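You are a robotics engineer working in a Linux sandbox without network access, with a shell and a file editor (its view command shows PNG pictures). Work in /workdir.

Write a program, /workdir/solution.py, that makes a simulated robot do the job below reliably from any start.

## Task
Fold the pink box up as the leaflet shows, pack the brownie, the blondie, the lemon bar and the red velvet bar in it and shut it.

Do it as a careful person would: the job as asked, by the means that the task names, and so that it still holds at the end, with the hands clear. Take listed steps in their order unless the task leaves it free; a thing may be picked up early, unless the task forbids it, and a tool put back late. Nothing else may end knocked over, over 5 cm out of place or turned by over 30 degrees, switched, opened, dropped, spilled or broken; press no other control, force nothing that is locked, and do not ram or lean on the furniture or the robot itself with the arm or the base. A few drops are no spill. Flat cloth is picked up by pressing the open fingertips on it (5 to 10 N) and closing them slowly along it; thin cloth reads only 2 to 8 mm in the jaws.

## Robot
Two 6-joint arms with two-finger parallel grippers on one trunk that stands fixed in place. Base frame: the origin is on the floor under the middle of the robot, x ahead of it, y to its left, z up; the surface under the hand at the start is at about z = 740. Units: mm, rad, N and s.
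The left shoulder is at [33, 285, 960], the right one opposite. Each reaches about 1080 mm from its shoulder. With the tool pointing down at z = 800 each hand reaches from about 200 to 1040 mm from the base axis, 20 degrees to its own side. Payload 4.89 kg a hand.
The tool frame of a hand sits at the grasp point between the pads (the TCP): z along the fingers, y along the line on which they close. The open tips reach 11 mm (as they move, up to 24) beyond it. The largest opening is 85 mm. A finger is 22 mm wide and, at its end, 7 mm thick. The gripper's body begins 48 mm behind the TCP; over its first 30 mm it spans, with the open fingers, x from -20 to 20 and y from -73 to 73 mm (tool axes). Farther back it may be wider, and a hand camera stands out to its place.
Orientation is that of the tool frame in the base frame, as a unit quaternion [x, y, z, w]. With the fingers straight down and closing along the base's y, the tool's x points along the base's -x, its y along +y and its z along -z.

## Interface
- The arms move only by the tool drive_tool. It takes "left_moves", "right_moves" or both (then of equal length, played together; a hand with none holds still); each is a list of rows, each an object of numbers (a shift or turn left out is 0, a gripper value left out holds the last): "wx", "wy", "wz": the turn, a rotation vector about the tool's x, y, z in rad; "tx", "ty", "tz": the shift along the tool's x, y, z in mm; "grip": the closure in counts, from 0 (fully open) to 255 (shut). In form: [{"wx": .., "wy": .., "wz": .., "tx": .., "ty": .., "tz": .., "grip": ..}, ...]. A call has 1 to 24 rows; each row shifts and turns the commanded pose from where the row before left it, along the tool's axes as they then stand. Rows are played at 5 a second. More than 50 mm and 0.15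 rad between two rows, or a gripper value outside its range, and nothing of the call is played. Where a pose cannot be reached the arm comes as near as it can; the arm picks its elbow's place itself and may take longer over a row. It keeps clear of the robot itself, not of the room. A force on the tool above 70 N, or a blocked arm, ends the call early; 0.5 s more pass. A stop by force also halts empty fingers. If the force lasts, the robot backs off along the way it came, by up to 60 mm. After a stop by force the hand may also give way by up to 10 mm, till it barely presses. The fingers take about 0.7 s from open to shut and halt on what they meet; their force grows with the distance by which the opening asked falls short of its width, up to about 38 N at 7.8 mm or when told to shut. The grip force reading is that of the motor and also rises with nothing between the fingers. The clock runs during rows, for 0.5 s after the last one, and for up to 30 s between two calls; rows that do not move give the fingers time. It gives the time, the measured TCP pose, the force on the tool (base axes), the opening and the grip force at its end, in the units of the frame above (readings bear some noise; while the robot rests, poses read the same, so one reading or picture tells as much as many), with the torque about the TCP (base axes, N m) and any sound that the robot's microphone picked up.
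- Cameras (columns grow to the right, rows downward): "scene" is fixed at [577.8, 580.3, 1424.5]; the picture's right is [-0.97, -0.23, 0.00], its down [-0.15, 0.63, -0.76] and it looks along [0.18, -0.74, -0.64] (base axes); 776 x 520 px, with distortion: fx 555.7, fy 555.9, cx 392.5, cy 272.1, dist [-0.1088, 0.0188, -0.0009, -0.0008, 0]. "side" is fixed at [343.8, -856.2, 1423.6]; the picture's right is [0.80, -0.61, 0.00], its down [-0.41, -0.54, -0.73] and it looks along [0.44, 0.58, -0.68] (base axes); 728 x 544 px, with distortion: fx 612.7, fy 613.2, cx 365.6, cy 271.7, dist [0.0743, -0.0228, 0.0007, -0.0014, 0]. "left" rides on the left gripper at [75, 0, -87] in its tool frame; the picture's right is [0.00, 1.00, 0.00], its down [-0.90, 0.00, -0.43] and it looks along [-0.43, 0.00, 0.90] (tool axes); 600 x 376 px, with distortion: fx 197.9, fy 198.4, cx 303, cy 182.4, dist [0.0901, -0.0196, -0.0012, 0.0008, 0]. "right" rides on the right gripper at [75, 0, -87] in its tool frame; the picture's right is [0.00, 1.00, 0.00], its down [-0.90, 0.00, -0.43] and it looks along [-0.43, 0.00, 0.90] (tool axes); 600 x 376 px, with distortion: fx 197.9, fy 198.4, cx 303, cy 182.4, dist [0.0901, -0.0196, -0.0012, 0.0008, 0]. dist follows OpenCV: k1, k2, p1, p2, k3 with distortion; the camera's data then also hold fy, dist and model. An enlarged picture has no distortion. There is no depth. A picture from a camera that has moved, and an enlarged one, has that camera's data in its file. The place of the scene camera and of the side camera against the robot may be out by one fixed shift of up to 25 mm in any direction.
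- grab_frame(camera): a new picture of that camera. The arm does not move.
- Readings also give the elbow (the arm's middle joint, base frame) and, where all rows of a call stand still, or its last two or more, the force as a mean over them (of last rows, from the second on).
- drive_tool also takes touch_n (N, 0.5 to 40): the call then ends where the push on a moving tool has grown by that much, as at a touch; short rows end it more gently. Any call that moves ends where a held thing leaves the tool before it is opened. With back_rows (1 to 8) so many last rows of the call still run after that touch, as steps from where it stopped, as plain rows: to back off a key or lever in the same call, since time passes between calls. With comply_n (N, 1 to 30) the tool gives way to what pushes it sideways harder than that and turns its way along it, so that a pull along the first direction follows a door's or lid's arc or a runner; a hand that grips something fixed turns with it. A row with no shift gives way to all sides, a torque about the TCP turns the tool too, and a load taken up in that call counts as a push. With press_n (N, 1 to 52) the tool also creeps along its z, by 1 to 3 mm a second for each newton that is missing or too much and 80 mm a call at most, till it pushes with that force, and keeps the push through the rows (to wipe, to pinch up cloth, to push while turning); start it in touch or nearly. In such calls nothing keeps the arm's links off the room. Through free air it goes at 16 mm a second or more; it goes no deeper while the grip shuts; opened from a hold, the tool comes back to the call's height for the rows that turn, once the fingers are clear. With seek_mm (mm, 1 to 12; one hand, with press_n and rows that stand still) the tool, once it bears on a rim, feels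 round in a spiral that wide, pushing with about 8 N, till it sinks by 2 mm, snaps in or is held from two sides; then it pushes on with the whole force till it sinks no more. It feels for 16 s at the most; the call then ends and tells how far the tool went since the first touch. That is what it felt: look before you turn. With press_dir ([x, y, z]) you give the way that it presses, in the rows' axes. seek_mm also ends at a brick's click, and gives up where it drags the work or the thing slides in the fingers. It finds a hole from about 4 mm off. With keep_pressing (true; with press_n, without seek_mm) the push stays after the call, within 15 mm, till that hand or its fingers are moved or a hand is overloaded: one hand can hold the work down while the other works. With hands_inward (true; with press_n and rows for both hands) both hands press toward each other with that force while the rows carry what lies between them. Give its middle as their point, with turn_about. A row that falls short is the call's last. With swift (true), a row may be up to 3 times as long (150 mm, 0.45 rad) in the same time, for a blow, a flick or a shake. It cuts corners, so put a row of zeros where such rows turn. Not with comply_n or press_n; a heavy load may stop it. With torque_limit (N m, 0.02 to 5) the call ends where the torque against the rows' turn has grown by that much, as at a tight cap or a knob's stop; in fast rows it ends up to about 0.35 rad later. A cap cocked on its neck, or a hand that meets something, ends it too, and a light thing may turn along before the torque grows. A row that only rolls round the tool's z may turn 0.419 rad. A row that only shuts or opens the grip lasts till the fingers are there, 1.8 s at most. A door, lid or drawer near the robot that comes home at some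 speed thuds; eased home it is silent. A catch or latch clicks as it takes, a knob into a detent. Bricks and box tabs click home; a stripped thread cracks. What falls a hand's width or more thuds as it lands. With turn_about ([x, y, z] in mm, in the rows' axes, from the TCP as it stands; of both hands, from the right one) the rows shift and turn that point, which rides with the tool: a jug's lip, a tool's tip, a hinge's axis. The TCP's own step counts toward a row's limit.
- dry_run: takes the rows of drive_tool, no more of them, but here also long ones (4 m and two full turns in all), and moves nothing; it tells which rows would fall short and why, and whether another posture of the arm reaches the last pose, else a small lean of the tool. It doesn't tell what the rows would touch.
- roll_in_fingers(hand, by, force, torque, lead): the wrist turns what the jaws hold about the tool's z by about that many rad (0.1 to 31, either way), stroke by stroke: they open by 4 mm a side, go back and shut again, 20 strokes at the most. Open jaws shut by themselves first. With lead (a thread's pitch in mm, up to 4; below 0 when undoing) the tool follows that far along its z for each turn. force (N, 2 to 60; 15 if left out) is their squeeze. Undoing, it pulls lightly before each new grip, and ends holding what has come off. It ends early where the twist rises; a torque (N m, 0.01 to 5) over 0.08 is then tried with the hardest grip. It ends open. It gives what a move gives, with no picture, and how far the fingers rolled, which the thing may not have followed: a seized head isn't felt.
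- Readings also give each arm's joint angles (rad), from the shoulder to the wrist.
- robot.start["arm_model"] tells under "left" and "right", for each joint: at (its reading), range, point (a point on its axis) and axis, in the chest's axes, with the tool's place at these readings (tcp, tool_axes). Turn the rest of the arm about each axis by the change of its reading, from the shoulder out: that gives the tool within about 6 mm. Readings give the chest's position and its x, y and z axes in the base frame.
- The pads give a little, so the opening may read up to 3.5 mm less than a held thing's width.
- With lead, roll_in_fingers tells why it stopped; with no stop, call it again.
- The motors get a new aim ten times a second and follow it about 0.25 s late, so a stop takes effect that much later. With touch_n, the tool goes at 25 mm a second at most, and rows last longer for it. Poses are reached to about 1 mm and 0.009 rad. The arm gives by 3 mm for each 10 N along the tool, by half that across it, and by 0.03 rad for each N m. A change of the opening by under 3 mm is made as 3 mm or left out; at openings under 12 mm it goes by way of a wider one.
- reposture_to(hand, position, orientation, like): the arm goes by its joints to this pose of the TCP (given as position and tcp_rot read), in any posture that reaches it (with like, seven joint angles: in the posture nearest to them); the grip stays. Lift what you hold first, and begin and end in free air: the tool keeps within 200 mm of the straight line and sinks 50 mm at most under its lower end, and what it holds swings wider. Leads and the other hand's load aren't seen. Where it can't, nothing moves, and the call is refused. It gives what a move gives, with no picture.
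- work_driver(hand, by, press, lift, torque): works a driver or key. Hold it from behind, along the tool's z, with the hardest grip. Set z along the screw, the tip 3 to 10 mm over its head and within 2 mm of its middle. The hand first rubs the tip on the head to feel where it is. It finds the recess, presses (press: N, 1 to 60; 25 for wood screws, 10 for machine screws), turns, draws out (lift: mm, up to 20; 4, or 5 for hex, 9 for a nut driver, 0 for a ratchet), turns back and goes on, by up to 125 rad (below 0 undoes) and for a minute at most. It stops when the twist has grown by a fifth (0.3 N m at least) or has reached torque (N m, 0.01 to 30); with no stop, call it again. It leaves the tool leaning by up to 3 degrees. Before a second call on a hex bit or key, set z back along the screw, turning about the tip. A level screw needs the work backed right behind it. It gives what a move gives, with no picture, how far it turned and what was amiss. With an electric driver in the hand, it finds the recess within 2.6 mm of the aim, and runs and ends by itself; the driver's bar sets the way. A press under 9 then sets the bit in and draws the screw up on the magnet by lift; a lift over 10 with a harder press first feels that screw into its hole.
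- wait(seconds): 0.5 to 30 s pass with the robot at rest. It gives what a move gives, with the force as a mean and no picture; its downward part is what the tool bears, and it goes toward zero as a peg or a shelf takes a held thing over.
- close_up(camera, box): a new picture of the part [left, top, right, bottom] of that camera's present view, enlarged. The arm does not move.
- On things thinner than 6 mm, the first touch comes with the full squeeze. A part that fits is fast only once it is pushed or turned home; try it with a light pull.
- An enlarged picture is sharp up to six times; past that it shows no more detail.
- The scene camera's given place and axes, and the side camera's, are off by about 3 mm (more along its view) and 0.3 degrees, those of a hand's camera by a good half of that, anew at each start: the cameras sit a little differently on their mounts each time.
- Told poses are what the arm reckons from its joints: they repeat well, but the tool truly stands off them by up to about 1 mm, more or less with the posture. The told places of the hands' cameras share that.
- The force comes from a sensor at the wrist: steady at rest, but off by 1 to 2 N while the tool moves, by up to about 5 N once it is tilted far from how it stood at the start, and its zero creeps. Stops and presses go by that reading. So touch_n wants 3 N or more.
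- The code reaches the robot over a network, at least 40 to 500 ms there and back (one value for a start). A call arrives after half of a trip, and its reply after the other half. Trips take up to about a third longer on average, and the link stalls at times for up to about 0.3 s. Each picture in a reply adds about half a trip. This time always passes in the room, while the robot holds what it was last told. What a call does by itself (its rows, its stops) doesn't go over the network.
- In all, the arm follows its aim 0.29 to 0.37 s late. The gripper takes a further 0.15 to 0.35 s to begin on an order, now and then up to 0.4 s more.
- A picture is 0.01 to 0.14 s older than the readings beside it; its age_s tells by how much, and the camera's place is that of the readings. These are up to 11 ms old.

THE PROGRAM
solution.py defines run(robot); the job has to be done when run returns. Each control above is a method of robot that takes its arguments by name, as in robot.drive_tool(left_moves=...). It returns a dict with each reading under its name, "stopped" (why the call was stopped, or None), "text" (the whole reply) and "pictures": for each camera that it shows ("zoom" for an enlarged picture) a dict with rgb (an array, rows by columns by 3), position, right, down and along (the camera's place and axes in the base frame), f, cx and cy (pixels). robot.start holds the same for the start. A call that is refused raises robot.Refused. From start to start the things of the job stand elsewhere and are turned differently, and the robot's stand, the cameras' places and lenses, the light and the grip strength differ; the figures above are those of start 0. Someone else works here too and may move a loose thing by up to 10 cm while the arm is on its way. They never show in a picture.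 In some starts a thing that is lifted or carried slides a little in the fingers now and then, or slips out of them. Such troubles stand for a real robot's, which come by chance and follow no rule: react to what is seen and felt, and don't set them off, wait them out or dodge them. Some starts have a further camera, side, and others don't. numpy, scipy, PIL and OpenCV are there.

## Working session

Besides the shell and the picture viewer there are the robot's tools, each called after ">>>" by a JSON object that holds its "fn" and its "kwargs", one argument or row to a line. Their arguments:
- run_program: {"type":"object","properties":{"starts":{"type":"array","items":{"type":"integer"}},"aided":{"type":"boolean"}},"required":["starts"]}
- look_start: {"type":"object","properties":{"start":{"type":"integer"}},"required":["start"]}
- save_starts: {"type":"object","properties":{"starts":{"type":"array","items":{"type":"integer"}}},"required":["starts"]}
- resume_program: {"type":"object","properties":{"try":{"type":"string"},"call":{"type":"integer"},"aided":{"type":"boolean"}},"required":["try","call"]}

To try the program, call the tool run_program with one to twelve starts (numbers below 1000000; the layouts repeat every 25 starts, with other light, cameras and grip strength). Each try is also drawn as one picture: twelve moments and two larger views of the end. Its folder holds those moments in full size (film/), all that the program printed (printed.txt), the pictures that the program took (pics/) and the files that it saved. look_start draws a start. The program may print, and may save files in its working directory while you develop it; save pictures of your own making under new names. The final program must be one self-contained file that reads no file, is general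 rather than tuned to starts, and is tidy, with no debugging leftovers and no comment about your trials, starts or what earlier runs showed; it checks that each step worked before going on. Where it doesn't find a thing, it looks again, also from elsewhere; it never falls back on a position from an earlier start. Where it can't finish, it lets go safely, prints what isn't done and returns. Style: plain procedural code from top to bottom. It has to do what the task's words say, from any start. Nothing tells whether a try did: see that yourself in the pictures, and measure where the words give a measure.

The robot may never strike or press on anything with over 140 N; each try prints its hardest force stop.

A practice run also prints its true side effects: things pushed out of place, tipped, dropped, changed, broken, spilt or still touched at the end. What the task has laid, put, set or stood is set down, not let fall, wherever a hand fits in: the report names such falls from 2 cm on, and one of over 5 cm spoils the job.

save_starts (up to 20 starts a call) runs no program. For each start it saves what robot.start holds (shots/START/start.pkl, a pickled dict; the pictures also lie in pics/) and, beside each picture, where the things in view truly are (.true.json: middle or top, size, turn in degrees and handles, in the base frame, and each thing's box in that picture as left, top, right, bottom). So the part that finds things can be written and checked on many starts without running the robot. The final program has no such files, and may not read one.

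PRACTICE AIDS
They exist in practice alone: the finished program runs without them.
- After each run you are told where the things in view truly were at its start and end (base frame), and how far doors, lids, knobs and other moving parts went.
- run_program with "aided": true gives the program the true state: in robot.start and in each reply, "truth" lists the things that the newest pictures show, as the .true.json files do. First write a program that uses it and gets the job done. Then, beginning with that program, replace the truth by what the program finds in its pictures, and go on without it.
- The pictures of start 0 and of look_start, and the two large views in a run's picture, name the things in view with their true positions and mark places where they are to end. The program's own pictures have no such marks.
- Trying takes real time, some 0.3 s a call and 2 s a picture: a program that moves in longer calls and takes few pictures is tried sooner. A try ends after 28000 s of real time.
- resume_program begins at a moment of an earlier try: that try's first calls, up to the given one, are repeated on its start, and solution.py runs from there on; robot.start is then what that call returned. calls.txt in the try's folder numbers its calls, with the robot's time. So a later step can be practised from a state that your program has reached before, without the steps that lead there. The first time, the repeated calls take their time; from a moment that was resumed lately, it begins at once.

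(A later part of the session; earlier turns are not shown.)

```bash
cd /workdir && ls runs && for r in 020 022 023 024 025 026 030 031; do d=$(ls -d runs/${r}_* | tail -1); echo "=== $d"; ls $d | tr '\n' ' '; echo; cat $d/printed.txt | cut -c1-200; done
```

```text
002_start0
004_start4
005_start6
006_start6
007_start6
008_start6
009_start6
010_start6
011_start6
012_start6
014_start31
014_start56
014_start6
015_start31
015_start56
015_start6
017_start31
017_start56
017_start6
017_start81
018_start31
018_start56
018_start6
019_start181
019_start56
020_start181
020_start56
021_start181
022_start181
023_start181
024_start181
025_start181
026_start181
027_start181
028_start181
029_start181
030_start181
031_start181
=== runs/020_start56
calls.txt film film.png pics printed.txt real.txt solution.py state.pkl 
slot z 1.3064430354696699 62.5
pinch 52.5 18.8 [-0.8 -1.6  0.4]
<7> shifted t13  [680, -199, 741] -180.0  LF[1 0 0] RF[-1 -2 -2]
 pass 1 [115.2  24.5  25.3] [ 3.6 -0.6 -2.5]
<13> side 1 over t29 eNB=-75 eNF=-75 near=160 [684, -199, 741] -180.0  LF[ 3 -2 45] RF[11  0 10]
<15> near t31 eNB=-38 eNF=-38 near=87 [684, -199, 741] -180.0  LF[ 3 -2 46] RF[ 0 -1  0]
 pass 1 [-74.6   5.2  36.4] [-0.3 -0.6 -0.6]
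 pass 2 [-94.3  50.8  26.2] [-0.9 -0.8 -0.4]
<26> side -1 over t53 eNB=-38 eNF=-38 near=87 [683, -199, 741] -180.0  LF[10 -3 45] RF[0 0 0]
<28> far t55 eNB=-38 eNF=-38 near=87 [683, -199, 741] -180.0  LF[10 -3 45] RF[ 0  0 -1]
Traceback (most recent call last):
  File "solution.py", line 52, in run
    try: main(robot)
         ~~~~^^^^^^^
  File "solution.py", line 240, in main
    sides(); ears(); front_lift(); shovel(); roll()
    ~~~~~^^
  File "solution.py", line 203, in sides
    side(-1, 5, 50); a = snap('far'); assert S.fake or a.get('far', 0) > 60
                                             ^^^^^^^^^^^^^^^^^^^^^^^^^^^^^^
AssertionError
=== runs/022_start181
calls.txt film film.png pics printed.txt real.txt solution.py state.pkl 
  [20] fix right [1.6 0.7 3.6]
 down [-141.2    4.9   -0.5] [-0.3 -0.5  1.1]
 pass 1 [-108.2    5.7   35. ] [-0.3 -0.2 -0.5]
 pass 2 [-123.6   50.4   27.9] [-9.5  0.2  0.5]
<28> side -1 over t52 eFB=-76 eFF=-76 eNB=-33 eNF=-33 far=160 near=80 [683, -200, 741] -179.0  LF[ 9 -2 45] RF[-12   0  11]
  [29] fix right [-2.9  0.5 -1.2]
<30> far t54 eFB=-38 eFF=-38 eNB=-33 eNF=-33 far=87 near=80 [683, -200, 741] -179.0  LF[ 8 -2 45] RF[0 0 0]
  [31] fix left [  0.   -2.  -24.3]
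  [37] fix left [  0.3  -0.1 -12.5]
  [44] fix right [ -0.1   0.3 -10.7]
<45> ears t94 eFB=79 eFF=77 eNB=77 eNF=78 near=75 [684, -201, 742] -179.0  LF[ 1  0 -1] RF[ 0  0 -1]
 down [  -0.5 -201.8   -0.4] [-0.1 -1.5  1.7]
 pass 1 [  -0.8 -178.    36.4] [ 1.4 -9.4  2.9]
  [51] fix left [-0.2 -2.7 -1.6]
 pass 2 [   0.1 -174.6   38. ] [ 1.  -6.6  1.1]
<55> front lifted t113 eFB=79 eFF=77 eNB=77 eNF=78 far=82 h2=8 h3=5 near=75 [686, -202, 741] -179.0  LF[ 0  0 -2] RF[ 6  2 44]
<57> shovel t116 eFB=79 eFF=77 eNB=77 eNF=78 far=82 h2=6 h3=3 near=75 [686, -202, 741] -179.0  LF[ 0  1 -1] RF[ 5  1 43]
<59> front up t118 eFB=79 eFF=77 eNB=77 eNF=78 far=82 h2=6 h3=3 near=75 [686, -202, 741] -179.0  LF[-1  1 -1] RF[ 6  2 43]
<61> front rest t120 eFB=79 eFF=77 eNB=77 eNF=78 far=82 h2=6 h3=3 near=75 [686, -202, 741] -179.0  LF[-1  2 -1] RF[ 6  2 43]
<64> up t125 eFB=79 eFF=77 eNB=77 eNF=78 far=82 h2=6 h3=3 near=75 [686, -202, 741] -179.0  LF[1 0 0] RF[ 5  1 43]
<66> over t127 eFB=79 eFF=77 eNB=77 eNF=78 far=82 h2=6 h3=3 near=75 [686, -202, 741] -179.0  LF[0 0 0] RF[ 5  1 43]
<68> down t129 eFB=79 eFF=77 eNB=77 eNF=78 far=82 h2=6 h3=3 near=75 [686, -202, 741] -179.0  LF[ 0 -1  0] RF[ 4  1 43]
<70> w34.0 f0.0 t131 eFB=79 eFF=77 eNB=77 eNF=78 far=82 h2=6 h3=3 near=75 [686, -202, 741] -179.0  LF[0 0 0] RF[ 4  2 43]
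<72> w23.9 f0.1 t132 eFB=79 eFF=77 eNB=77 eNF=78 far=82 h2=6 h3=3 near=75 [686, -202, 741] -179.0  LF[0 0 0] RF[ 4  1 43]
<74> w16.0 f0.2 t134 eFB=79 eFF=77 eNB=77 eNF=78 far=82 h2=6 h3=3 near=75 [686, -202, 741] -179.0  LF[0 0 0] RF[ 4  1 43]
<76> w6.4 f0.0 t135 eFB=79 eFF=77 eNB=77 eNF=78 far=82 h2=6 h3=3 near=75 [686, -202, 741] -179.0  LF[1 0 0] RF[ 4  1 43]
<78> let go t138 eFB=79 eFF=77 eNB=77 eNF=78 far=82 h2=6 h3=3 near=75 [686, -202, 741] -179.0  LF[ 1  0 -1] RF[ 4  1 43]
<80> away t139 eFB=79 eFF=77 eNB=77 eNF=78 far=82 h2=6 h3=3 near=75 [686, -202, 741] -179.0  LF[1 0 0] RF[ 4  2 42]
=== runs/023_start181
calls.txt film film.png pics printed.txt real.txt solution.py state.pkl 
 down [   0. -201.   -0.] [ 0.1 -1.1 -0.4]
 pass 1 [  -0.4 -177.8   36.7] [ 1.1 -9.1  2.9]
  [51] fix left [-0.2 -3.5 -1.5]
 pass 2 [  -0.1 -173.9   37.5] [ 2.5 -7.   1.1]
<56> pushed t113 eFB=79 eFF=77 eNB=77 eNF=78 far=82 h1=8 h2=66 h3=16 near=75 [686, -202, 741] -179.0  LF[ 1 -5  1] RF[ 6  2 43]
  [57] fix left [ 0.1 -2.1 -0.6]
<58> front lifted t115 eFB=79 eFF=77 eNB=77 eNF=78 far=82 h2=30 h3=5 near=75 [686, -202, 741] -179.0  LF[ 1  1 -1] RF[ 6  2 43]
<60> shovel t118 eFB=79 eFF=77 eNB=77 eNF=78 far=82 h1=12 h2=58 h3=11 near=75 [686, -202, 741] -179.0  LF[-1 -2 -1] RF[ 6  2 43]
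<62> front up t120 eFB=79 eFF=88 eNB=77 eNF=88 far=82 h1=4 h2=134 h3=12 near=75 [686, -202, 741] -179.0  LF[-1 -1  1] RF[ 5  2 43]
<64> front rest t122 eFB=79 eFF=77 eNB=77 eNF=78 far=82 h2=69 h3=6 near=75 [686, -202, 741] -179.0  LF[-1  1 -1] RF[ 6  2 43]
<67> up t127 eFB=79 eFF=77 eNB=77 eNF=78 far=82 h2=69 h3=6 near=75 [686, -202, 741] -179.0  LF[ 1  0 -1] RF[ 5  1 43]
<69> over t129 eFB=79 eFF=77 eNB=77 eNF=78 far=82 h2=69 h3=6 near=75 [686, -202, 741] -179.0  LF[1 0 0] RF[ 4  1 43]
<71> down t131 eFB=79 eFF=77 eNB=77 eNF=78 far=82 h2=69 h3=6 near=75 [686, -202, 741] -179.0  LF[1 0 0] RF[ 5  1 44]
<73> w34.0 f0.0 t132 eFB=79 eFF=77 eNB=77 eNF=78 far=82 h2=69 h3=6 near=75 [686, -202, 741] -179.0  LF[0 0 0] RF[ 4  1 43]
<75> w23.9 f0.0 t134 eFB=79 eFF=77 eNB=77 eNF=78 far=82 h2=69 h3=6 near=75 [686, -202, 741] -179.0  LF[1 0 0] RF[ 4  1 43]
<77> w16.0 f0.1 t136 eFB=79 eFF=77 eNB=77 eNF=78 far=82 h2=69 h3=6 near=75 [686, -202, 741] -179.0  LF[ 1  0 -1] RF[ 4  1 43]
<79> w6.4 f0.2 t137 eFB=79 eFF=77 eNB=77 eNF=78 far=82 h2=69 h3=6 near=75 [686, -202, 741] -179.0  LF[ 0  0 -1] RF[ 4  2 43]
<81> let go t139 eFB=79 eFF=77 eNB=77 eNF=78 far=82 h2=69 h3=6 near=75 [686, -202, 741] -179.0  LF[ 1  0 -1] RF[ 4  1 43]
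<83> away t141 eFB=79 eFF=77 eNB=77 eNF=78 far=82 h2=69 h3=6 near=75 [686, -202, 741] -179.0  LF[ 1  1 -2] RF[ 4  2 42]
=== runs/024_start181
calls.txt film film.png pics printed.txt real.txt solution.py state.pkl 
<69> pinched w3.2 t130 eFB=79 eFF=77 eNB=77 eNF=78 far=82 h2=82 h3=6 near=75 [686, -202, 741] -179.0  LF[ 2 -2  0] RF[ 4  1 43]
<71> carried w3.2 t133 eFB=79 eFF=89 eNB=77 eNF=89 far=79 h1=88 h2=5 h3=-2 near=74 [686, -202, 742] -179.0 1 LF[-1 -3 -6] RF[ 5  1 44]
<74> released t136 eFB=79 eFF=77 eNB=77 eNF=78 far=79 h1=43 h2=42 h3=4 near=74 [686, -202, 741] -179.0  LF[ 0  0 -1] RF[ 4  2 43]
<77> up t139 eFB=79 eFF=81 eNB=77 eNF=79 far=78 h1=60 h2=59 h3=6 near=74 [686, -202, 741] -179.0  LF[1 0 0] RF[ 5  2 45]
<79> over t140 eFB=79 eFF=99 eNB=77 eNF=111 far=87 h1=86 h2=80 h3=13 near=86 [686, -202, 741] -179.0  LF[2 0 3] RF[ 5  2 45]
<81> down t142 eFB=79 eFF=90 eNB=77 eNF=106 far=89 h1=88 h2=67 h3=46 near=92 [686, -202, 741] -179.0  LF[ 6 -7 25] RF[ 3  2 44]
  [82] stopped: stopped in row 4 (left hand): the held thing left the tool; the commanded pose is now the measured one
<83> w34.9 f1.7 t144 eFB=79 eFF=90 eNB=77 eNF=90 far=89 h1=89 h2=84 h3=58 near=89 [686, -202, 741] -179.0  LF[ 1 -2  2] RF[ 4  2 45]
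<85> w23.9 f3.2 t146 eFB=79 eFF=90 eNB=77 eNF=90 far=89 h1=89 h2=92 h3=64 near=89 [686, -202, 741] -179.0  LF[-1 -2  3] RF[ 4  2 45]
<87> w20.4 f17.5 t147 eFB=79 eFF=90 eNB=77 eNF=90 far=90 h1=89 h2=90 h3=72 near=89 [686, -202, 741] -179.0  LF[-3  3  4] RF[ 4  2 45]
<89> w18.8 f27.4 t149 eFB=79 eFF=90 eNB=77 eNF=90 far=90 h1=89 h2=85 h3=80 near=89 [686, -202, 741] -179.0  LF[-1  6  2] RF[ 4  1 45]
<91> let go t152 eFB=79 eFF=90 eNB=77 eNF=89 far=90 h1=88 h2=80 h3=68 near=89 [686, -202, 741] -179.0  LF[1 1 1] RF[ 4  2 45]
<93> away t153 eFB=79 eFF=85 eNB=77 eNF=79 far=87 h1=50 h2=46 h3=44 near=80 [686, -202, 741] -179.0  LF[ 0 -1  0] RF[ 4  2 45]
=== runs/025_start181
calls.txt film film.png pics printed.txt real.txt solution.py state.pkl 
  [86] stopped: stopped in row 3 (left hand): the held thing left the tool; the commanded pose is now the measured one
<88> low w24.8 f4.8 [ -0.8 -76.3  10.6] t147 eFB=79 eFF=90 eNB=77 eNF=90 far=90 h1=89 h2=96 h3=63 near=90 [686, -202, 741] -179.0  LF[ 0 -2  0] RF[ 4  2 45]
<90> shut w19.6 f25.2 [ -0.9 -78.9  11.2] t149 eFB=79 eFF=90 eNB=77 eNF=90 far=90 h1=89 h2=82 h3=85 near=89 [686, -202, 741] -179.0  LF[-1 -1  7] RF[ 4  2 44]
<92> up w9.2 f28.5 [ -0.9 -83.8  11.5] t152 eFB=79 eFF=90 eNB=77 eNF=90 far=90 h1=90 h2=71 h3=109 near=88 [686, -202, 741] -179.0  LF[ 1 -8  2] RF[ 4  2 45]
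<94> down w9.2 f28.3 [ -1.  -83.7  11.4] t153 eFB=79 eFF=90 eNB=77 eNF=90 far=90 h1=90 h2=72 h3=109 near=88 [686, -202, 741] -179.0  LF[ 2 -6 13] RF[ 3  2 44]
<96> tilt out w12.7 f30.5 [ -1.1 -82.1  11. ] t155 eFB=79 eFF=90 eNB=77 eNF=90 far=90 h1=90 h2=70 h3=109 near=88 [686, -202, 741] -179.0  LF[-2  4  5] RF[ 4  2 45]
  [97] SOUND heard: click, click
<98> tilt in w9.9 f31.9 [ -1.4 -83.8  10.2] t157 eFB=79 eFF=90 eNB=77 eNF=90 far=90 h1=90 h2=81 h3=100 near=89 [687, -202, 741] -179.0  LF[  3 -10   9] RF[ 4  3 45]
<100> straight w9.2 f31.5 [ -1.6 -83.6  10.2] t158 eFB=79 eFF=90 eNB=77 eNF=90 far=90 h1=90 h2=81 h3=100 near=89 [687, -202, 741] -179.0  LF[-2 -6  3] RF[ 3  3 45]
<102> open w31.2 f0.0 [ -1.6 -83.1  10. ] t161 eFB=79 eFF=90 eNB=77 eNF=90 far=90 h1=90 h2=81 h3=98 near=89 [687, -202, 741] -179.0  LF[0 0 0] RF[ 3  3 45]
=== runs/026_start181
calls.txt film film.png pics printed.txt real.txt solution.py state.pkl 
<108> top [ -1.  -83.   54.6] t166 eFB=79 eNB=77 eNF=90 far=90 h1=90 h2=83 h3=96 near=89 [687, -202, 741] -179.0  LF[1 0 2] RF[ 3  2 44]
  [110] fix right [ -2.    0.6 -19.6]
<111> tray t169 eFB=79 eNB=77 eNF=90 far=90 h1=90 h2=83 h3=96 near=89 [687, -202, 741] -179.0  LF[ 0  0 -1] RF[0 0 0]
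drag grip 9.7
<118> dragged t182 eFB=79 eNB=77 eNF=90 far=90 h1=90 h2=83 h3=96 near=89 [680, -93, 742] 180.0  LF[ 1 -1 -1] RF[0 0 0]
  [121] fix right [ 0.3 -1.1  0.2]
 down [128.1 245.  -11.7] [-0.4  0.3  0.4]
 pass 1 [106.6 245.8  18.6] [ 6.3  0.6 -0.8]
<125> near wing over t198 eFB=79 eNB=77 far=90 h3=96 near=89 wN=172 [681, -93, 742] -180.0  LF[ 2 -2 44] RF[3 0 5]
    [ 50.4 254.2   7.3]
  [126] fix right [2.1 0.1 1.3]
<127> near wing rest t201 eFB=79 eNB=77 far=90 h3=96 near=89 wN=96 [681, -93, 742] -180.0  LF[ 2 -2 44] RF[-1  0  0]
  [129] fix left [  0.1  -1.5 -27.9]
 down [-127.3  235.6   -0.5] [-0.8  0.3  0.4]
 pass 1 [-107.1  235.3   30.8] [-9.3 -0.1  1.9]
  [135] fix right [-3.1  0.2 -1.9]
 pass 2 [-106.1  264.9   21.5] [-4.9 -1.3 -2. ]
<139> far wing over t222 eFB=79 eNB=77 far=90 h3=96 near=89 wF=172 wN=96 [681, -93, 742] 180.0  LF[ 9 -3 45] RF[-3  0  4]
    [-51.8 265.2   7.4]
<141> far wing rest t225 eFB=79 eNB=77 far=90 h3=96 near=89 wF=96 wN=96 [681, -93, 742] 180.0  LF[ 8 -3 45] RF[0 0 0]
 down [ -0.7 351.2  -0.5] [-0.7  0.3  2.2]
 pass 1 [ -0.4 333.1  29.1] [ 0.8 10.4  4.7]
  [146] fix right [-0.4  4.2 -2. ]
 pass 2 [ -0.7 330.4  22.5] [-0.8  5.6  1. ]
<150> flap over t242 eFB=79 eNB=77 far=90 flap=117 h3=96 near=89 wF=96 wN=96 [681, -93, 742] 180.0  LF[ 8 -3 45] RF[0 3 0]
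    [  0.8 297.   34.8]
<152> flap rest t243 eFB=79 eNB=77 far=90 flap=60 h3=96 near=89 wF=96 wN=96 [681, -93, 742] 180.0  LF[ 7 -2 45] RF[0 0 0]
=== runs/030_start181
calls.txt film film.png pics printed.txt real.txt solution.py state.pkl 
  [153] fix left [  0.2  -0.9 -27.5]
<161> ear over t262 eFB=164 eNB=77 far=90 flap=60 h3=97 near=89 wF=96 wN=96 [682, -94, 742] -180.0  LF[0 0 1] RF[0 1 0]
<163> ear rest t265 eFB=92 eNB=77 far=90 flap=60 h3=97 near=89 wF=96 wN=96 [682, -94, 742] -180.0  LF[0 0 0] RF[-1  0  0]
<166> ear over t271 eFB=92 eNB=167 far=90 flap=60 h3=97 near=89 wF=96 wN=96 [681, -94, 742] -180.0  LF[1 0 0] RF[-1  0  0]
<168> ear rest t273 eFB=92 eNB=92 far=90 flap=60 h3=97 near=89 wF=96 wN=96 [682, -94, 742] -180.0  LF[ 0  0 -1] RF[0 0 0]
wing grip 2.8
<177> back half t292 back=30 eFB=92 eNB=92 far=90 flap=60 h3=96 near=89 wF=96 wN=90 [682, -95, 741] -180.0  LF[ 5  0 24] RF[-1  0 -3]
<179> back up t295 back=60 eFB=92 eNB=92 far=90 flap=60 h3=96 near=89 wF=96 wN=90 [682, -95, 741] 180.0  LF[ 5  1 24] RF[-2  1 -5]
  [182] fix right [-0.3  0.2 -1. ]
<183> back rest t300 back=19 eFB=92 eNB=92 far=90 flap=60 h3=96 near=89 wF=96 wN=90 [682, -95, 741] 180.0  LF[ 3  0 24] RF[0 0 1]
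  [185] fix right [ 0.1 -0.3  1.1]
<187> lid up t312 back=84 eFB=92 eNB=92 far=90 flap=60 h3=96 lid=9 near=89 wF=96 wN=90 [683, -95, 741] 180.0  LF[ 3  1 26] RF[1 1 3]
<189> slid down t314 back=86 eFB=92 eNB=92 far=90 flap=60 h3=96 lid=7 near=89 wF=96 wN=90 [683, -95, 741] 180.0  LF[ 3  1 26] RF[0 1 2]
<191> lid crease t316 back=91 eFB=92 eNB=92 far=90 flap=60 h3=96 lid=24 near=89 wF=96 wN=90 [683, -95, 741] 180.0  LF[ 3  1 26] RF[0 3 3]
  [193] fix left [ -0.7  -0.3 -12.1]
<194> open rest t320 back=37 eFB=92 eNB=92 far=90 flap=60 h1=90 h2=83 h3=96 near=89 wF=96 [683, -95, 741] 180.0  LF[-1  1  0] RF[0 0 2]
lemon bar 44.8 0.4
  carried 44.4 0.4 [ 0.8  0.1 -0.6]
  down [0.7 0.1 1.7]
  open [ 1.1  0.3 -0.3]
<202> lemon bar t335 back=36 eFB=92 eNB=92 far=90 flap=60 h3=96 lid=7 near=89 wF=96 wN=90 [683, -95, 741] 180.0  LF[0 0 0] RF[0 0 2]
  at [-44. -17.  16.] -90.0
red velvet bar 42.4 1.7
  [206] fix left [-1.3 -0.1 -0.1]
  carried 42.4 1.4 [ 1.1 -0.2 -1.8]
  [207] stopped: stopped in row 5 (left hand): the held thing left the tool; the commanded pose is now the measured one
  down [ 0.1 -0.2 -0.5]
  open [-0.1 -0.1 -0.4]
<210> red velvet bar t351 back=36 eFB=92 eNB=92 far=90 flap=60 h1=90 h2=83 h3=96 lid=7 near=89 wF=96 [683, -95, 741] 180.0  LF[1 0 0] RF[0 0 2]
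  at [-18.  45.  16.] -90.0
brownie 42.4 1.0
  [214] fix left [-1.3 -0.1  0.1]
  carried 42.4 1.4 [ 0.1 -0.2 -0.5]
  down [ 0.3  0.6 -0.4]
  open [0.2 0.2 0. ]
<218> brownie t366 back=36 eFB=92 eNB=92 far=90 flap=60 h1=90 h2=83 h3=96 lid=7 near=89 wN=90 [683, -95, 741] 180.0  LF[0 0 0] RF[0 0 2]
  at [42. 19. 16.] 0.0
blondie 42.8 1.4
  carried 42.8 1.0 [-0.1 -0.  -0.2]
  [223] stopped: stopped in row 5 (left hand): the held thing left the tool; the commanded pose is now the measured one
  down [0.2 0.7 1. ]
  open [0.1 0.6 0.2]
<226> blondie t381 back=36 eFB=92 eNB=92 far=90 flap=60 h3=96 lid=7 near=89 wF=96 wN=90 [683, -95, 741] 180.0  LF[0 0 0] RF[0 0 2]
  at [ 16. -41.  16.] -90.0
<230> lid up t388 back=81 eFB=92 eNB=92 far=90 flap=60 h3=96 lid=13 near=89 wF=96 wN=90 [683, -95, 741] 180.0  LF[0 0 0] RF[0 1 2]
<232> slid down t390 back=83 eFB=92 eNB=92 far=90 flap=60 h3=96 lid=14 near=89 wF=96 wN=90 [683, -95, 741] 180.0  LF[0 0 0] RF[0 1 3]
<234> wings in t391 back=91 eFB=92 eNB=92 far=90 flap=60 h3=96 lid=50 near=89 wF=96 wN=90 [683, -92, 741] 180.0  LF[0 0 0] RF[-2  2  3]
<236> low t392 back=91 eFB=92 eNB=92 far=90 flap=60 h3=96 lid=66 near=89 wF=96 wN=90 [683, -92, 741] 180.0  LF[ 0 -1  0] RF[0 2 5]
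<238> tucked t394 back=91 eFB=92 eNB=92 flap=75 h1=90 h2=83 h3=96 lid=64 near=89 wF=96 wN=90 [683, -92, 741] 180.0  LF[ 0 -3  0] RF[1 4 8]
<240> entered t396 back=91 eFB=93 eNB=93 flap=74 h1=90 h2=83 h3=96 lid=64 near=89 wF=96 wN=90 [683, -92, 741] 180.0  LF[-2 -5 -1] RF[ 8 12 34]
<243> pressed t399 back=90 eFB=92 eNB=92 flap=19 h1=90 h2=83 h3=96 lid=87 near=89 wF=96 wN=90 [683, -92, 741] 180.0  LF[0 2 0] RF[0 1 6]
<246> free t404 back=75 eNB=88 eNF=90 flap=21 h1=90 h2=83 h3=96 lid=57 wF=96 wN=90 [683, -92, 741] 180.0  LF[0 1 0] RF[0 0 1]
<248> later t410 back=75 eNB=88 eNF=90 flap=21 h1=90 h2=83 h3=96 lid=57 wF=96 wN=90 [683, -92, 741] 180.0  LF[0 1 0] RF[0 0 1]
=== runs/031_start181
calls.txt film film.png pics printed.txt real.txt solution.py state.pkl 
omega 17.749878298104544
<238> low t394 back=90 eFB=92 eNB=92 eNF=90 far=90 flap=60 h1=90 h2=83 h3=96 lid=74 near=89 wF=96 wN=90 [683, -92, 741] 180.0  LF[-1  1  0] RF[1 1 4]
<240> tucked t398 back=88 eFB=92 eNB=92 far=90 flap=105 h1=90 h2=83 h3=96 lid=77 near=89 wF=96 wN=90 [683, -92, 741] 180.0  LF[-1 -1 -1] RF[0 2 4]
18.06378346790917 [  0.1 -70.4  72.1]
<242> entered t399 back=89 eFB=92 eNB=92 far=90 flap=101 h1=90 h2=83 h3=96 lid=80 near=89 wF=96 wN=90 [683, -92, 741] 180.0  LF[ 0 -3  0] RF[ 2  4 12]
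14.50067958672081
<244> left away t400 back=89 eFB=92 eNB=92 eNF=90 far=90 flap=92 h1=90 h2=83 h3=96 lid=86 near=89 wF=96 wN=90 [683, -92, 741] 180.0  LF[-1  1  0] RF[0 1 4]
<247> pressed t403 back=89 eFB=92 eNB=92 far=90 flap=87 h1=90 h2=83 h3=96 lid=93 near=90 wF=96 wN=90 [683, -92, 741] 180.0  LF[0 2 0] RF[-1  1  3]
<250> free t409 back=88 eFB=90 eNB=90 far=90 flap=86 h1=90 h2=83 h3=96 lid=94 near=90 wF=96 wN=90 [683, -92, 741] 180.0  LF[0 2 0] RF[0 0 1]
<252> later t415 back=88 eFB=90 eNB=90 far=90 flap=86 h1=90 h2=83 h3=96 lid=94 near=90 wF=96 wN=90 [683, -92, 741] 180.0  LF[0 2 0] RF[0 0 1]
```

View /workdir/start0/pics/000_scene.png

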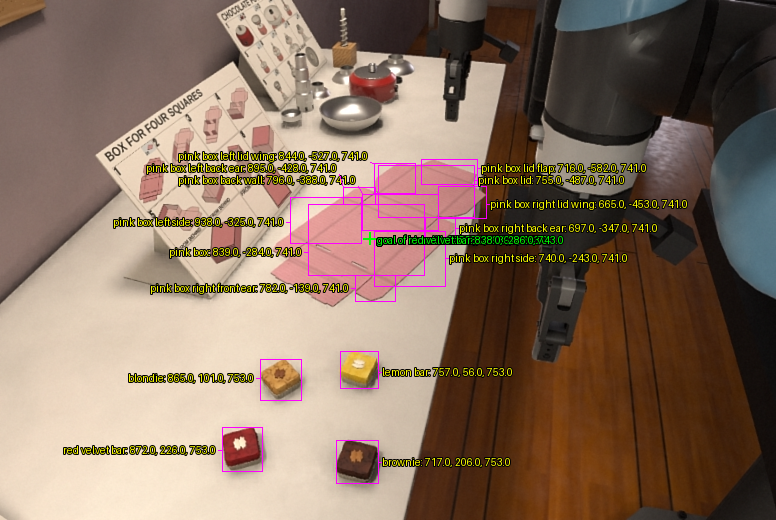

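```bash
cd /workdir && cat dev/kin.py ortho.py mont.py lay.py; cat shots/0/pics/*scene.true.json | head -c 3000; ls shots/0/pics shots/3/pics; nproc; free -g
```

```text
import numpy as np, pickle
from scipy.spatial.transform import Rotation as Rot
AM = pickle.load(open('/workdir/shots/0/start.pkl','rb'))['arm_model']
J = [0,1,3,4,5,6]
def rod(a,t):
    K=np.array([[0,-a[2],a[1]],[a[2],0,-a[0]],[-a[1],a[0],0]]); return np.eye(3)+np.sin(t)*K+(1-np.cos(t))*K@K
def fk(h,q):
    m=AM[h]; R=np.eye(3); t=np.array([0,0,960.]); P=[];A=[]
    for k,j in enumerate(J):
        p=np.array(m['point'][j]); a=np.array(m['axis'][j]); a=a/np.linalg.norm(a)
        P.append(R@p+t); A.append(R@a)
        Q=rod(a,q[k]-m['at'][j]); t=t+R@(p-Q@p); R=R@Q
    T=np.eye(4); T[:3,:3]=R@np.array(m['tool_axes']).T; T[:3,3]=R@np.array(m['tcp'])+t
    return T,np.array(P),np.array(A)
def q0(h): return np.array(AM[h]['at'])[J]
def lim(h): return np.array(AM[h]['range'])[J]
def ik(h,T,q=None,it=40):
    q=q0(h) if q is None else q.copy(); L=lim(h)
    for i in range(it):
        F,P,A=fk(h,q)
        e=np.r_[T[:3,3]-F[:3,3],300*Rot.from_matrix(T[:3,:3]@F[:3,:3].T).as_rotvec()]
        if np.linalg.norm(e)<0.2: break
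        Jm=np.vstack([np.cross(A,F[:3,3]-P).T,300*A.T])
        d=Jm.T@np.linalg.solve(Jm@Jm.T+25*np.eye(6),e)
        d*=min(1,0.4/np.abs(d).max())
        q=np.clip(q+d,L[:,0],L[:,1])
    return q,np.linalg.norm(e)
def tipz(w): return np.sqrt(57.5**2-(w/2-5.7)**2)-33.2
def caps(h,q,w=0):
    """name, a, b, r"""
    T,P,A=fk(h,q); R=T[:3,:3]; p=T[:3,3]; z=R[:,2]; W=p-242*z
    t=lambda *v:p+R@np.array(v,float)
    n=(P[3]-P[4]); n/=np.linalg.norm(n); m=W-P[4]; m/=np.linalg.norm(m)
    e=P[2]-n*131
    C=[('upper',P[1],e,55),('elbow',e,P[2],60),('fore',P[2],P[3],42),('w1',P[3]+n*15,P[4],45),('w2',P[4]-m*15,W,42),('w3',W-z*15,t(0,0,-130),42),('body',t(0,0,-130),t(0,0,-85),38),
       ('cam',t(78,0,-90),t(78,0,-92),22),('camarm',t(30,0,-120),t(75,0,-95),10)]
    tz=tipz(w); y=w/2
    for s in (1,-1):
        for x in (-6,6):
            C.append(('pad',t(x,s*(y+4),tz-5),t(x,s*(y+6),tz-38),5))
        C.append(('link',t(0,s*(y+9),tz-42),t(0,s*13,-70),13))
        C.append(('link',t(0,s*(y+26),tz-48),t(0,s*(50+y*.3),-68-0*y),13))
    return C
def clear(C1,C2):
    A=np.array([c[1] for c in C1]);B=np.array([c[2] for c in C1]);r=np.array([c[3] for c in C1])
    C=np.array([c[1] for c in C2]);D=np.array([c[2] for c in C2]);s=np.array([c[3] for c in C2])
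    p=(A[:,None]+(B-A)[:,None]*np.linspace(0,1,13)[None,:,None])[:,:,None]-C
    v=D-C; k=np.clip((p*v).sum(-1)/np.maximum((v*v).sum(-1),1e-9),0,1)
    d=np.linalg.norm(p-k[...,None]*v,axis=-1).min(1)-r[:,None]-s
    i,j=np.unravel_index(d.argmin(),d.shape); return float(d[i,j]),C1[i][0],C2[j][0]
def lowest(C): return min((min(a[2],b[2])-r-740,n) for n,a,b,r in C if n!='pad')
import numpy as np, json, cv2, sys
sys.path.insert(0,'dev'); from lib import *
def load(f):
    j=json.load(open(f.replace('.png','.json'))); j['rgb']=cv2.imread(f)[:,:,::-1]; return j
def ortho(pic,B,u0,u1,v0,v1,z,s):
    U,V=np.meshgrid(np.arange(u0,u1,1/s),np.arange(v0,v1,1/s),indexing='ij')
    P=np.stack([U.ravel(),V.ravel(),np.full(U.size,z),np.ones(U.size)],1)@B.T
    q=project(pic,P[:,:3]).reshape(*U.shape,2).astype(np.float32)
    return cv2.remap(np.ascontiguousarray(pic['rgb']),q[...,0],q[...,1],cv2.INTER_CUBIC)
if __name__=='__main__':
    B=pose([773,-297,740],rot([0,0,1],159))
    for n,(v0,v1) in (('003',(-210,100)),('011',(60,370))):
        im=ortho(load(f'runs/004_start4/pics/{n}_zoom.png'),B,-150,150,v0,v1,3,4)[:,:,::-1].copy()
        for u in range(-140,150,20):
            y=int((u+150)*4); cv2.line(im,(0,y),(12,y),(255,0,0),1); cv2.putText(im,str(u),(14,y+4),0,.4,(255,0,0),1)
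            for v in range(v0+10,v1,20): cv2.circle(im,(int((v-v0)*4),y),1,(255,0,0),-1)
        for v in range(v0+10,v1,20):
            x=int((v-v0)*4); cv2.line(im,(x,0),(x,12),(255,0,0),1); cv2.putText(im,str(v),(x-10,24),0,.4,(255,0,0),1)
        cv2.imwrite(f'pics/o{n}.png',im)
import cv2,glob,numpy as np,sys
d=glob.glob(f'/workdir/runs/{int(sys.argv[1]):03d}_*'+(sys.argv[3] if len(sys.argv)>3 else ''))[0]
fs=sorted(glob.glob(d+'/pics/*zoom.png'))
sel=eval(sys.argv[2]) if len(sys.argv)>2 else range(len(fs))
fs=[fs[i] for i in sel]; print([f[-12:-9] for f in fs])
ims=[cv2.resize(cv2.imread(f),(480,310),interpolation=cv2.INTER_AREA) for f in fs]
n=min(3,len(ims))
while len(ims)%n: ims.append(ims[0]*0)
cv2.imwrite('/workdir/pics/m.png',np.vstack([np.hstack(ims[i:i+n]) for i in range(0,len(ims),n)]))
import json,glob,numpy as np,cv2
from ortho import *
out=[]
for s in range(15):
    T={}
    for f in glob.glob(f'shots/{s}/pics/*.true.json'):
        for t in json.load(open(f))['things']: T[t['name']]=t
    b=T['pink box']; B=pose([*b['centre'][:2],740],rot([0,0,1],b['yaw']))
    im=np.full((330,500,3),255,np.uint8)
    def px(p): return (int(250-(p[1]+150)/2.4),int(300-(p[0]-520)/2.4))
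    half=[(78,-194),(82,-143),(121,-143),(133,-123),(133,123),(121,141),(82,141),(104,160),(121,190),(121,277),(77,298),(61,344)]
    P=np.array([px((B@[u,v,0,1])) for u,v in half+[(-u,v) for u,v in half[::-1]]])
    cv2.fillPoly(im,[P],(180,150,230)); cv2.line(im,px((600,500)),px((600,-800)),(0,0,0)); cv2.line(im,px((520,0)),px((1200,0)),(200,200,200))
    for n,t in T.items():
        if 'pink' in n or 'centre' not in t or 'size' not in t: continue
        c=t['centre']; w=t['size']; R=rot([0,0,1],t.get('yaw',0))
        Q=np.array([px(np.array(c)+R@[a*w[0]/2,bb*w[1]/2,0]) for a,bb in((1,1),(1,-1),(-1,-1),(-1,1))])
        cv2.fillPoly(im,[Q],(0,120,255) if n in('brownie','blondie','lemon bar','red velvet bar') else (120,120,120))
    cv2.putText(im,f"{s} {b['centre'][:2]} {b['yaw']}",(5,15),0,.5,(0,0,0)); cv2.rectangle(im,(0,0),(499,329),(0,0,0)); out.append(im)
out.append(out[0]*0)
cv2.imwrite('pics/lay.png',np.vstack([np.hstack(out[i:i+4]) for i in range(0,16,4)]))
{"time_s": 0.0, "things": [{"name": "pink box", "centre": [839.0, -284.0, 741.0], "size": [163.0, 173.0, 3.0], "yaw": 158.0, "tilt": 0, "foot_top_z": [740.0, 743.0], "box": [308, 204, 424, 275]}, {"name": "brownie", "centre": [717.0, 206.0, 753.0], "size": [46.0, 46.0, 26.0], "yaw": 89.0, "tilt": 0, "foot_top_z": [740.0, 765.0], "box": [336, 440, 378, 483]}, {"name": "pink box inside", "top": [838.0, -286.0, 743.0], "size": [136.0, 136.0], "yaw": 158.0}, {"name": "blondie", "centre": [865.0, 101.0, 753.0], "size": [46.0, 46.0, 26.0], "yaw": 54.0, "tilt": 0, "foot_top_z": [740.0, 765.0], "box": [260, 359, 301, 400]}, {"name": "lemon bar", "centre": [757.0, 56.0, 753.0], "size": [46.0, 46.0, 26.0], "yaw": 82.0, "tilt": 0, "foot_top_z": [740.0, 765.0], "box": [340, 351, 378, 388]}, {"name": "red velvet bar",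 "centre": [872.0, 226.0, 753.0], "size": [46.0, 46.0, 26.0], "yaw": -148.0, "tilt": 0, "foot_top_z": [740.0, 765.0], "box": [222, 427, 262, 471]}, {"name": "pink box right back ear", "centre": [697.0, -347.0, 741.0], "handles": [[693.0, -369.0, 741.0]], "moves": "turns", "axis": [-0.93, 0.38, 0.0], "pivot": [707.0, -320.0, 741.0], "now": 0.0, "shut_open": [90.0, 0.0], "box": [425, 217, 455, 239]}, {"name": "pink box right lid wing", "centre": [665.0, -453.0, 741.0], "handles": [[646.0, -458.0, 741.0]], "moves": "turns", "axis": [0.38, 0.93, 0.0], "pivot": [684.0, -458.0, 741.0], "now": 0.0, "shut_open": [90.0, 0.0], "box": [438, 186, 486, 218]}, {"name": "pink box right side", "centre": [740.0, -243.0, 741.0], "moves": "turns", "axis": [0.38, 0.93, 0.0], "pivot": [763.0, -253.0, 741.0], "now": 0.0, "shut_open": [90.0, 0.0], "box": [374, 231, 445, 286]}, {"name": "pink box back wall", "centre": [796.0, -388.0, 741.0], "moves": "turns", "axis": [-0.93, 0.38, 0.0], "pivot": [806.0, -364.0, 741.0], "now": -0.0, "shut_open": [90.0, 0.0], "box": [362, 194, 438, 230]}, {"name": "pink box lid", "centre": [755.0, -487.0, 741.0], "moves": "turns", "axis": [-0.93, 0.38, 0.0], "pivot": [786.0, -411.0, 741.0], "now": 0.0, "shut_open": [90.0, 0.0], "box": [378, 165, 474, 217]}, {"name": "pink box left back ear", "centre": [895.0, -428.0, 741.0], "handles": [[877.0, -444.0, 741.0]], "moves": "turns", "axis": [-0.93, 0.38, 0.0], "pivot": [907.0, -402.0, 741.0], "now": 0.0, "shut_open": [90.0, 0.0], "box": [343, 187, 375, 204]}, {"name": "pink box right front ear", "centre": [782.0, -139.0, 741.0], "handles": [[795.0, -120.0, 741.0]], "moves": "turns", "axis": [0.93, -0.38, 0.0], "pivot": [771.0, -166.0, 741.0], "now": -0.0, "shut_open": [90.0, 0.0], "box": [355, 275, 395, 301]}, {"name":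 "pink box lid flap", "centre": [716.0, -582.0, 741.0], "handles": [[711.0, -594.0, 741.0]], "moves": "turns", "axis": [-0.93, 0.38, 0.0], "pivot": [724.0, -562.0, 741.0], "now": 0.0, "shut_open": [90.0, 0.0], "box": [421, 159, 477, 184]}, {"name": "pink box left lid wing", "centre": [844.0, -527.0, 741.0], "handles": [[853.0, -543.0, 741.0]], "moves": "turns", "axis": [-0.38, -shots/0/pics:
000_left.json
000_left.png
000_left.true.json
000_right.json
000_right.png
000_right.true.json
000_scene.json
000_scene.png
000_scene.true.json
000_side.json
000_side.png
000_side.true.json

shots/3/pics:
000_left.json
000_left.png
000_left.true.json
000_right.json
000_right.png
000_right.true.json
000_scene.json
000_scene.png
000_scene.true.json
000_side.json
000_side.png
000_side.true.json
2
               total        used        free      shared  buff/cache   available
Mem:               3           0           3           0           0           3
Swap:              0           0           0
```

View /workdir/pics/lay.png

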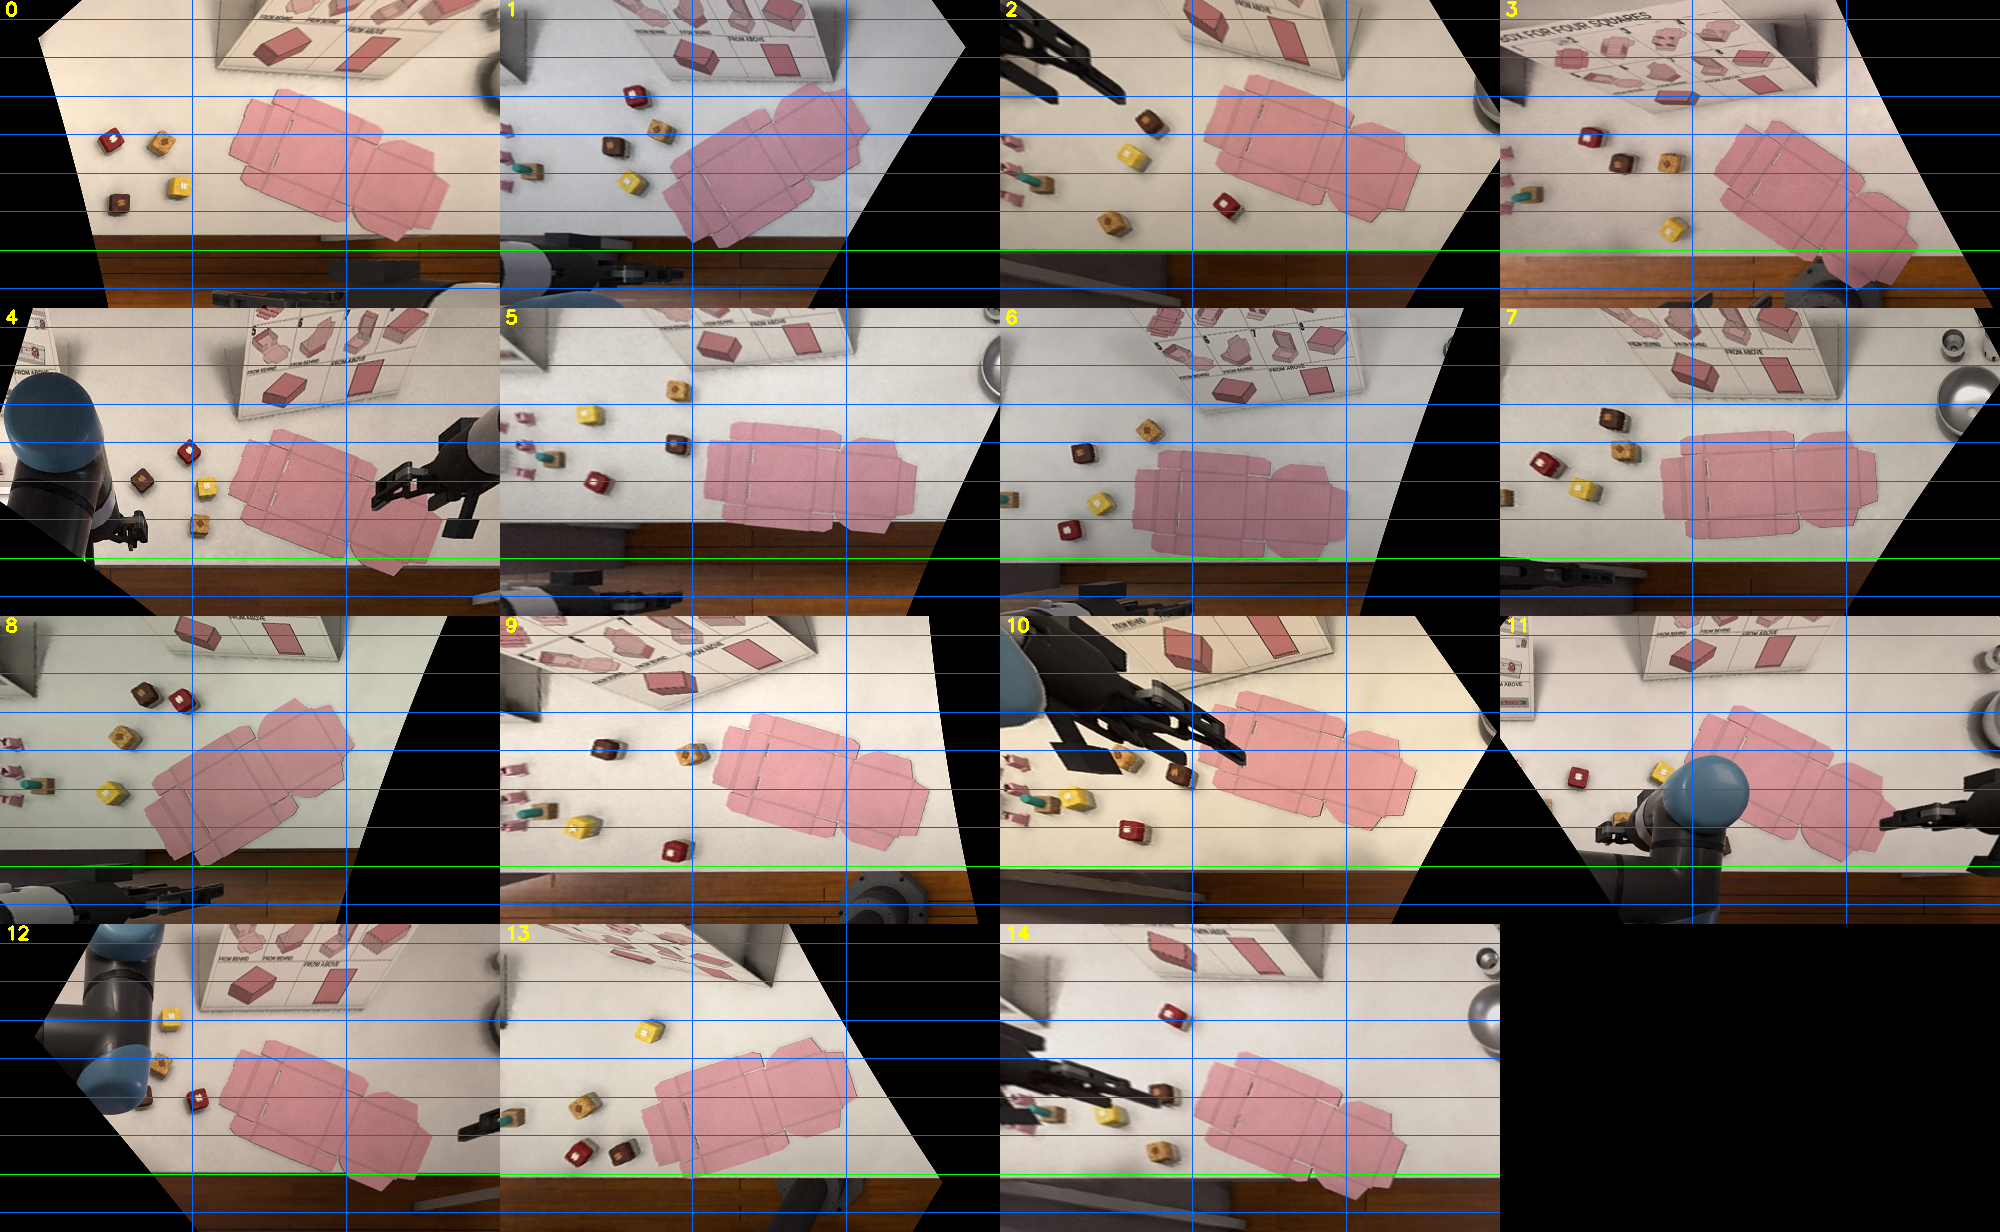

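```bash
cd /workdir && python3 -c "
import cv2,numpy as np,os
ims=[]
for s in list(range(15))+[31]:
    im=cv2.imread(f'shots/{s}/pics/000_scene.png'); print(s, im.shape, os.path.exists(f'shots/{s}/pics/000_side.png'), cv2.imread(f'shots/{s}/pics/000_left.png').shape)
    im=cv2.resize(im,(480,320),interpolation=cv2.INTER_AREA); cv2.putText(im,str(s),(5,20),0,.7,(0,255,0),2); ims.append(im)
cv2.imwrite('pics/m.png',np.vstack([np.hstack(ims[i:i+4]) for i in range(0,16,4)]))
"
```

```text
0 (520, 776, 3) True (376, 600, 3)
1 (520, 776, 3) True (376, 600, 3)
2 (520, 776, 3) True (376, 600, 3)
3 (520, 776, 3) True (376, 600, 3)
4 (520, 776, 3) True (376, 600, 3)
5 (520, 776, 3) True (376, 600, 3)
6 (520, 776, 3) True (376, 600, 3)
7 (520, 776, 3) True (376, 600, 3)
8 (520, 776, 3) True (376, 600, 3)
9 (520, 776, 3) True (376, 600, 3)
10 (520, 776, 3) True (376, 600, 3)
11 (520, 776, 3) True (376, 600, 3)
12 (520, 776, 3) True (376, 600, 3)
13 (520, 776, 3) True (376, 600, 3)
14 (520, 776, 3) True (376, 600, 3)
31 (520, 776, 3) True (376, 600, 3)
```

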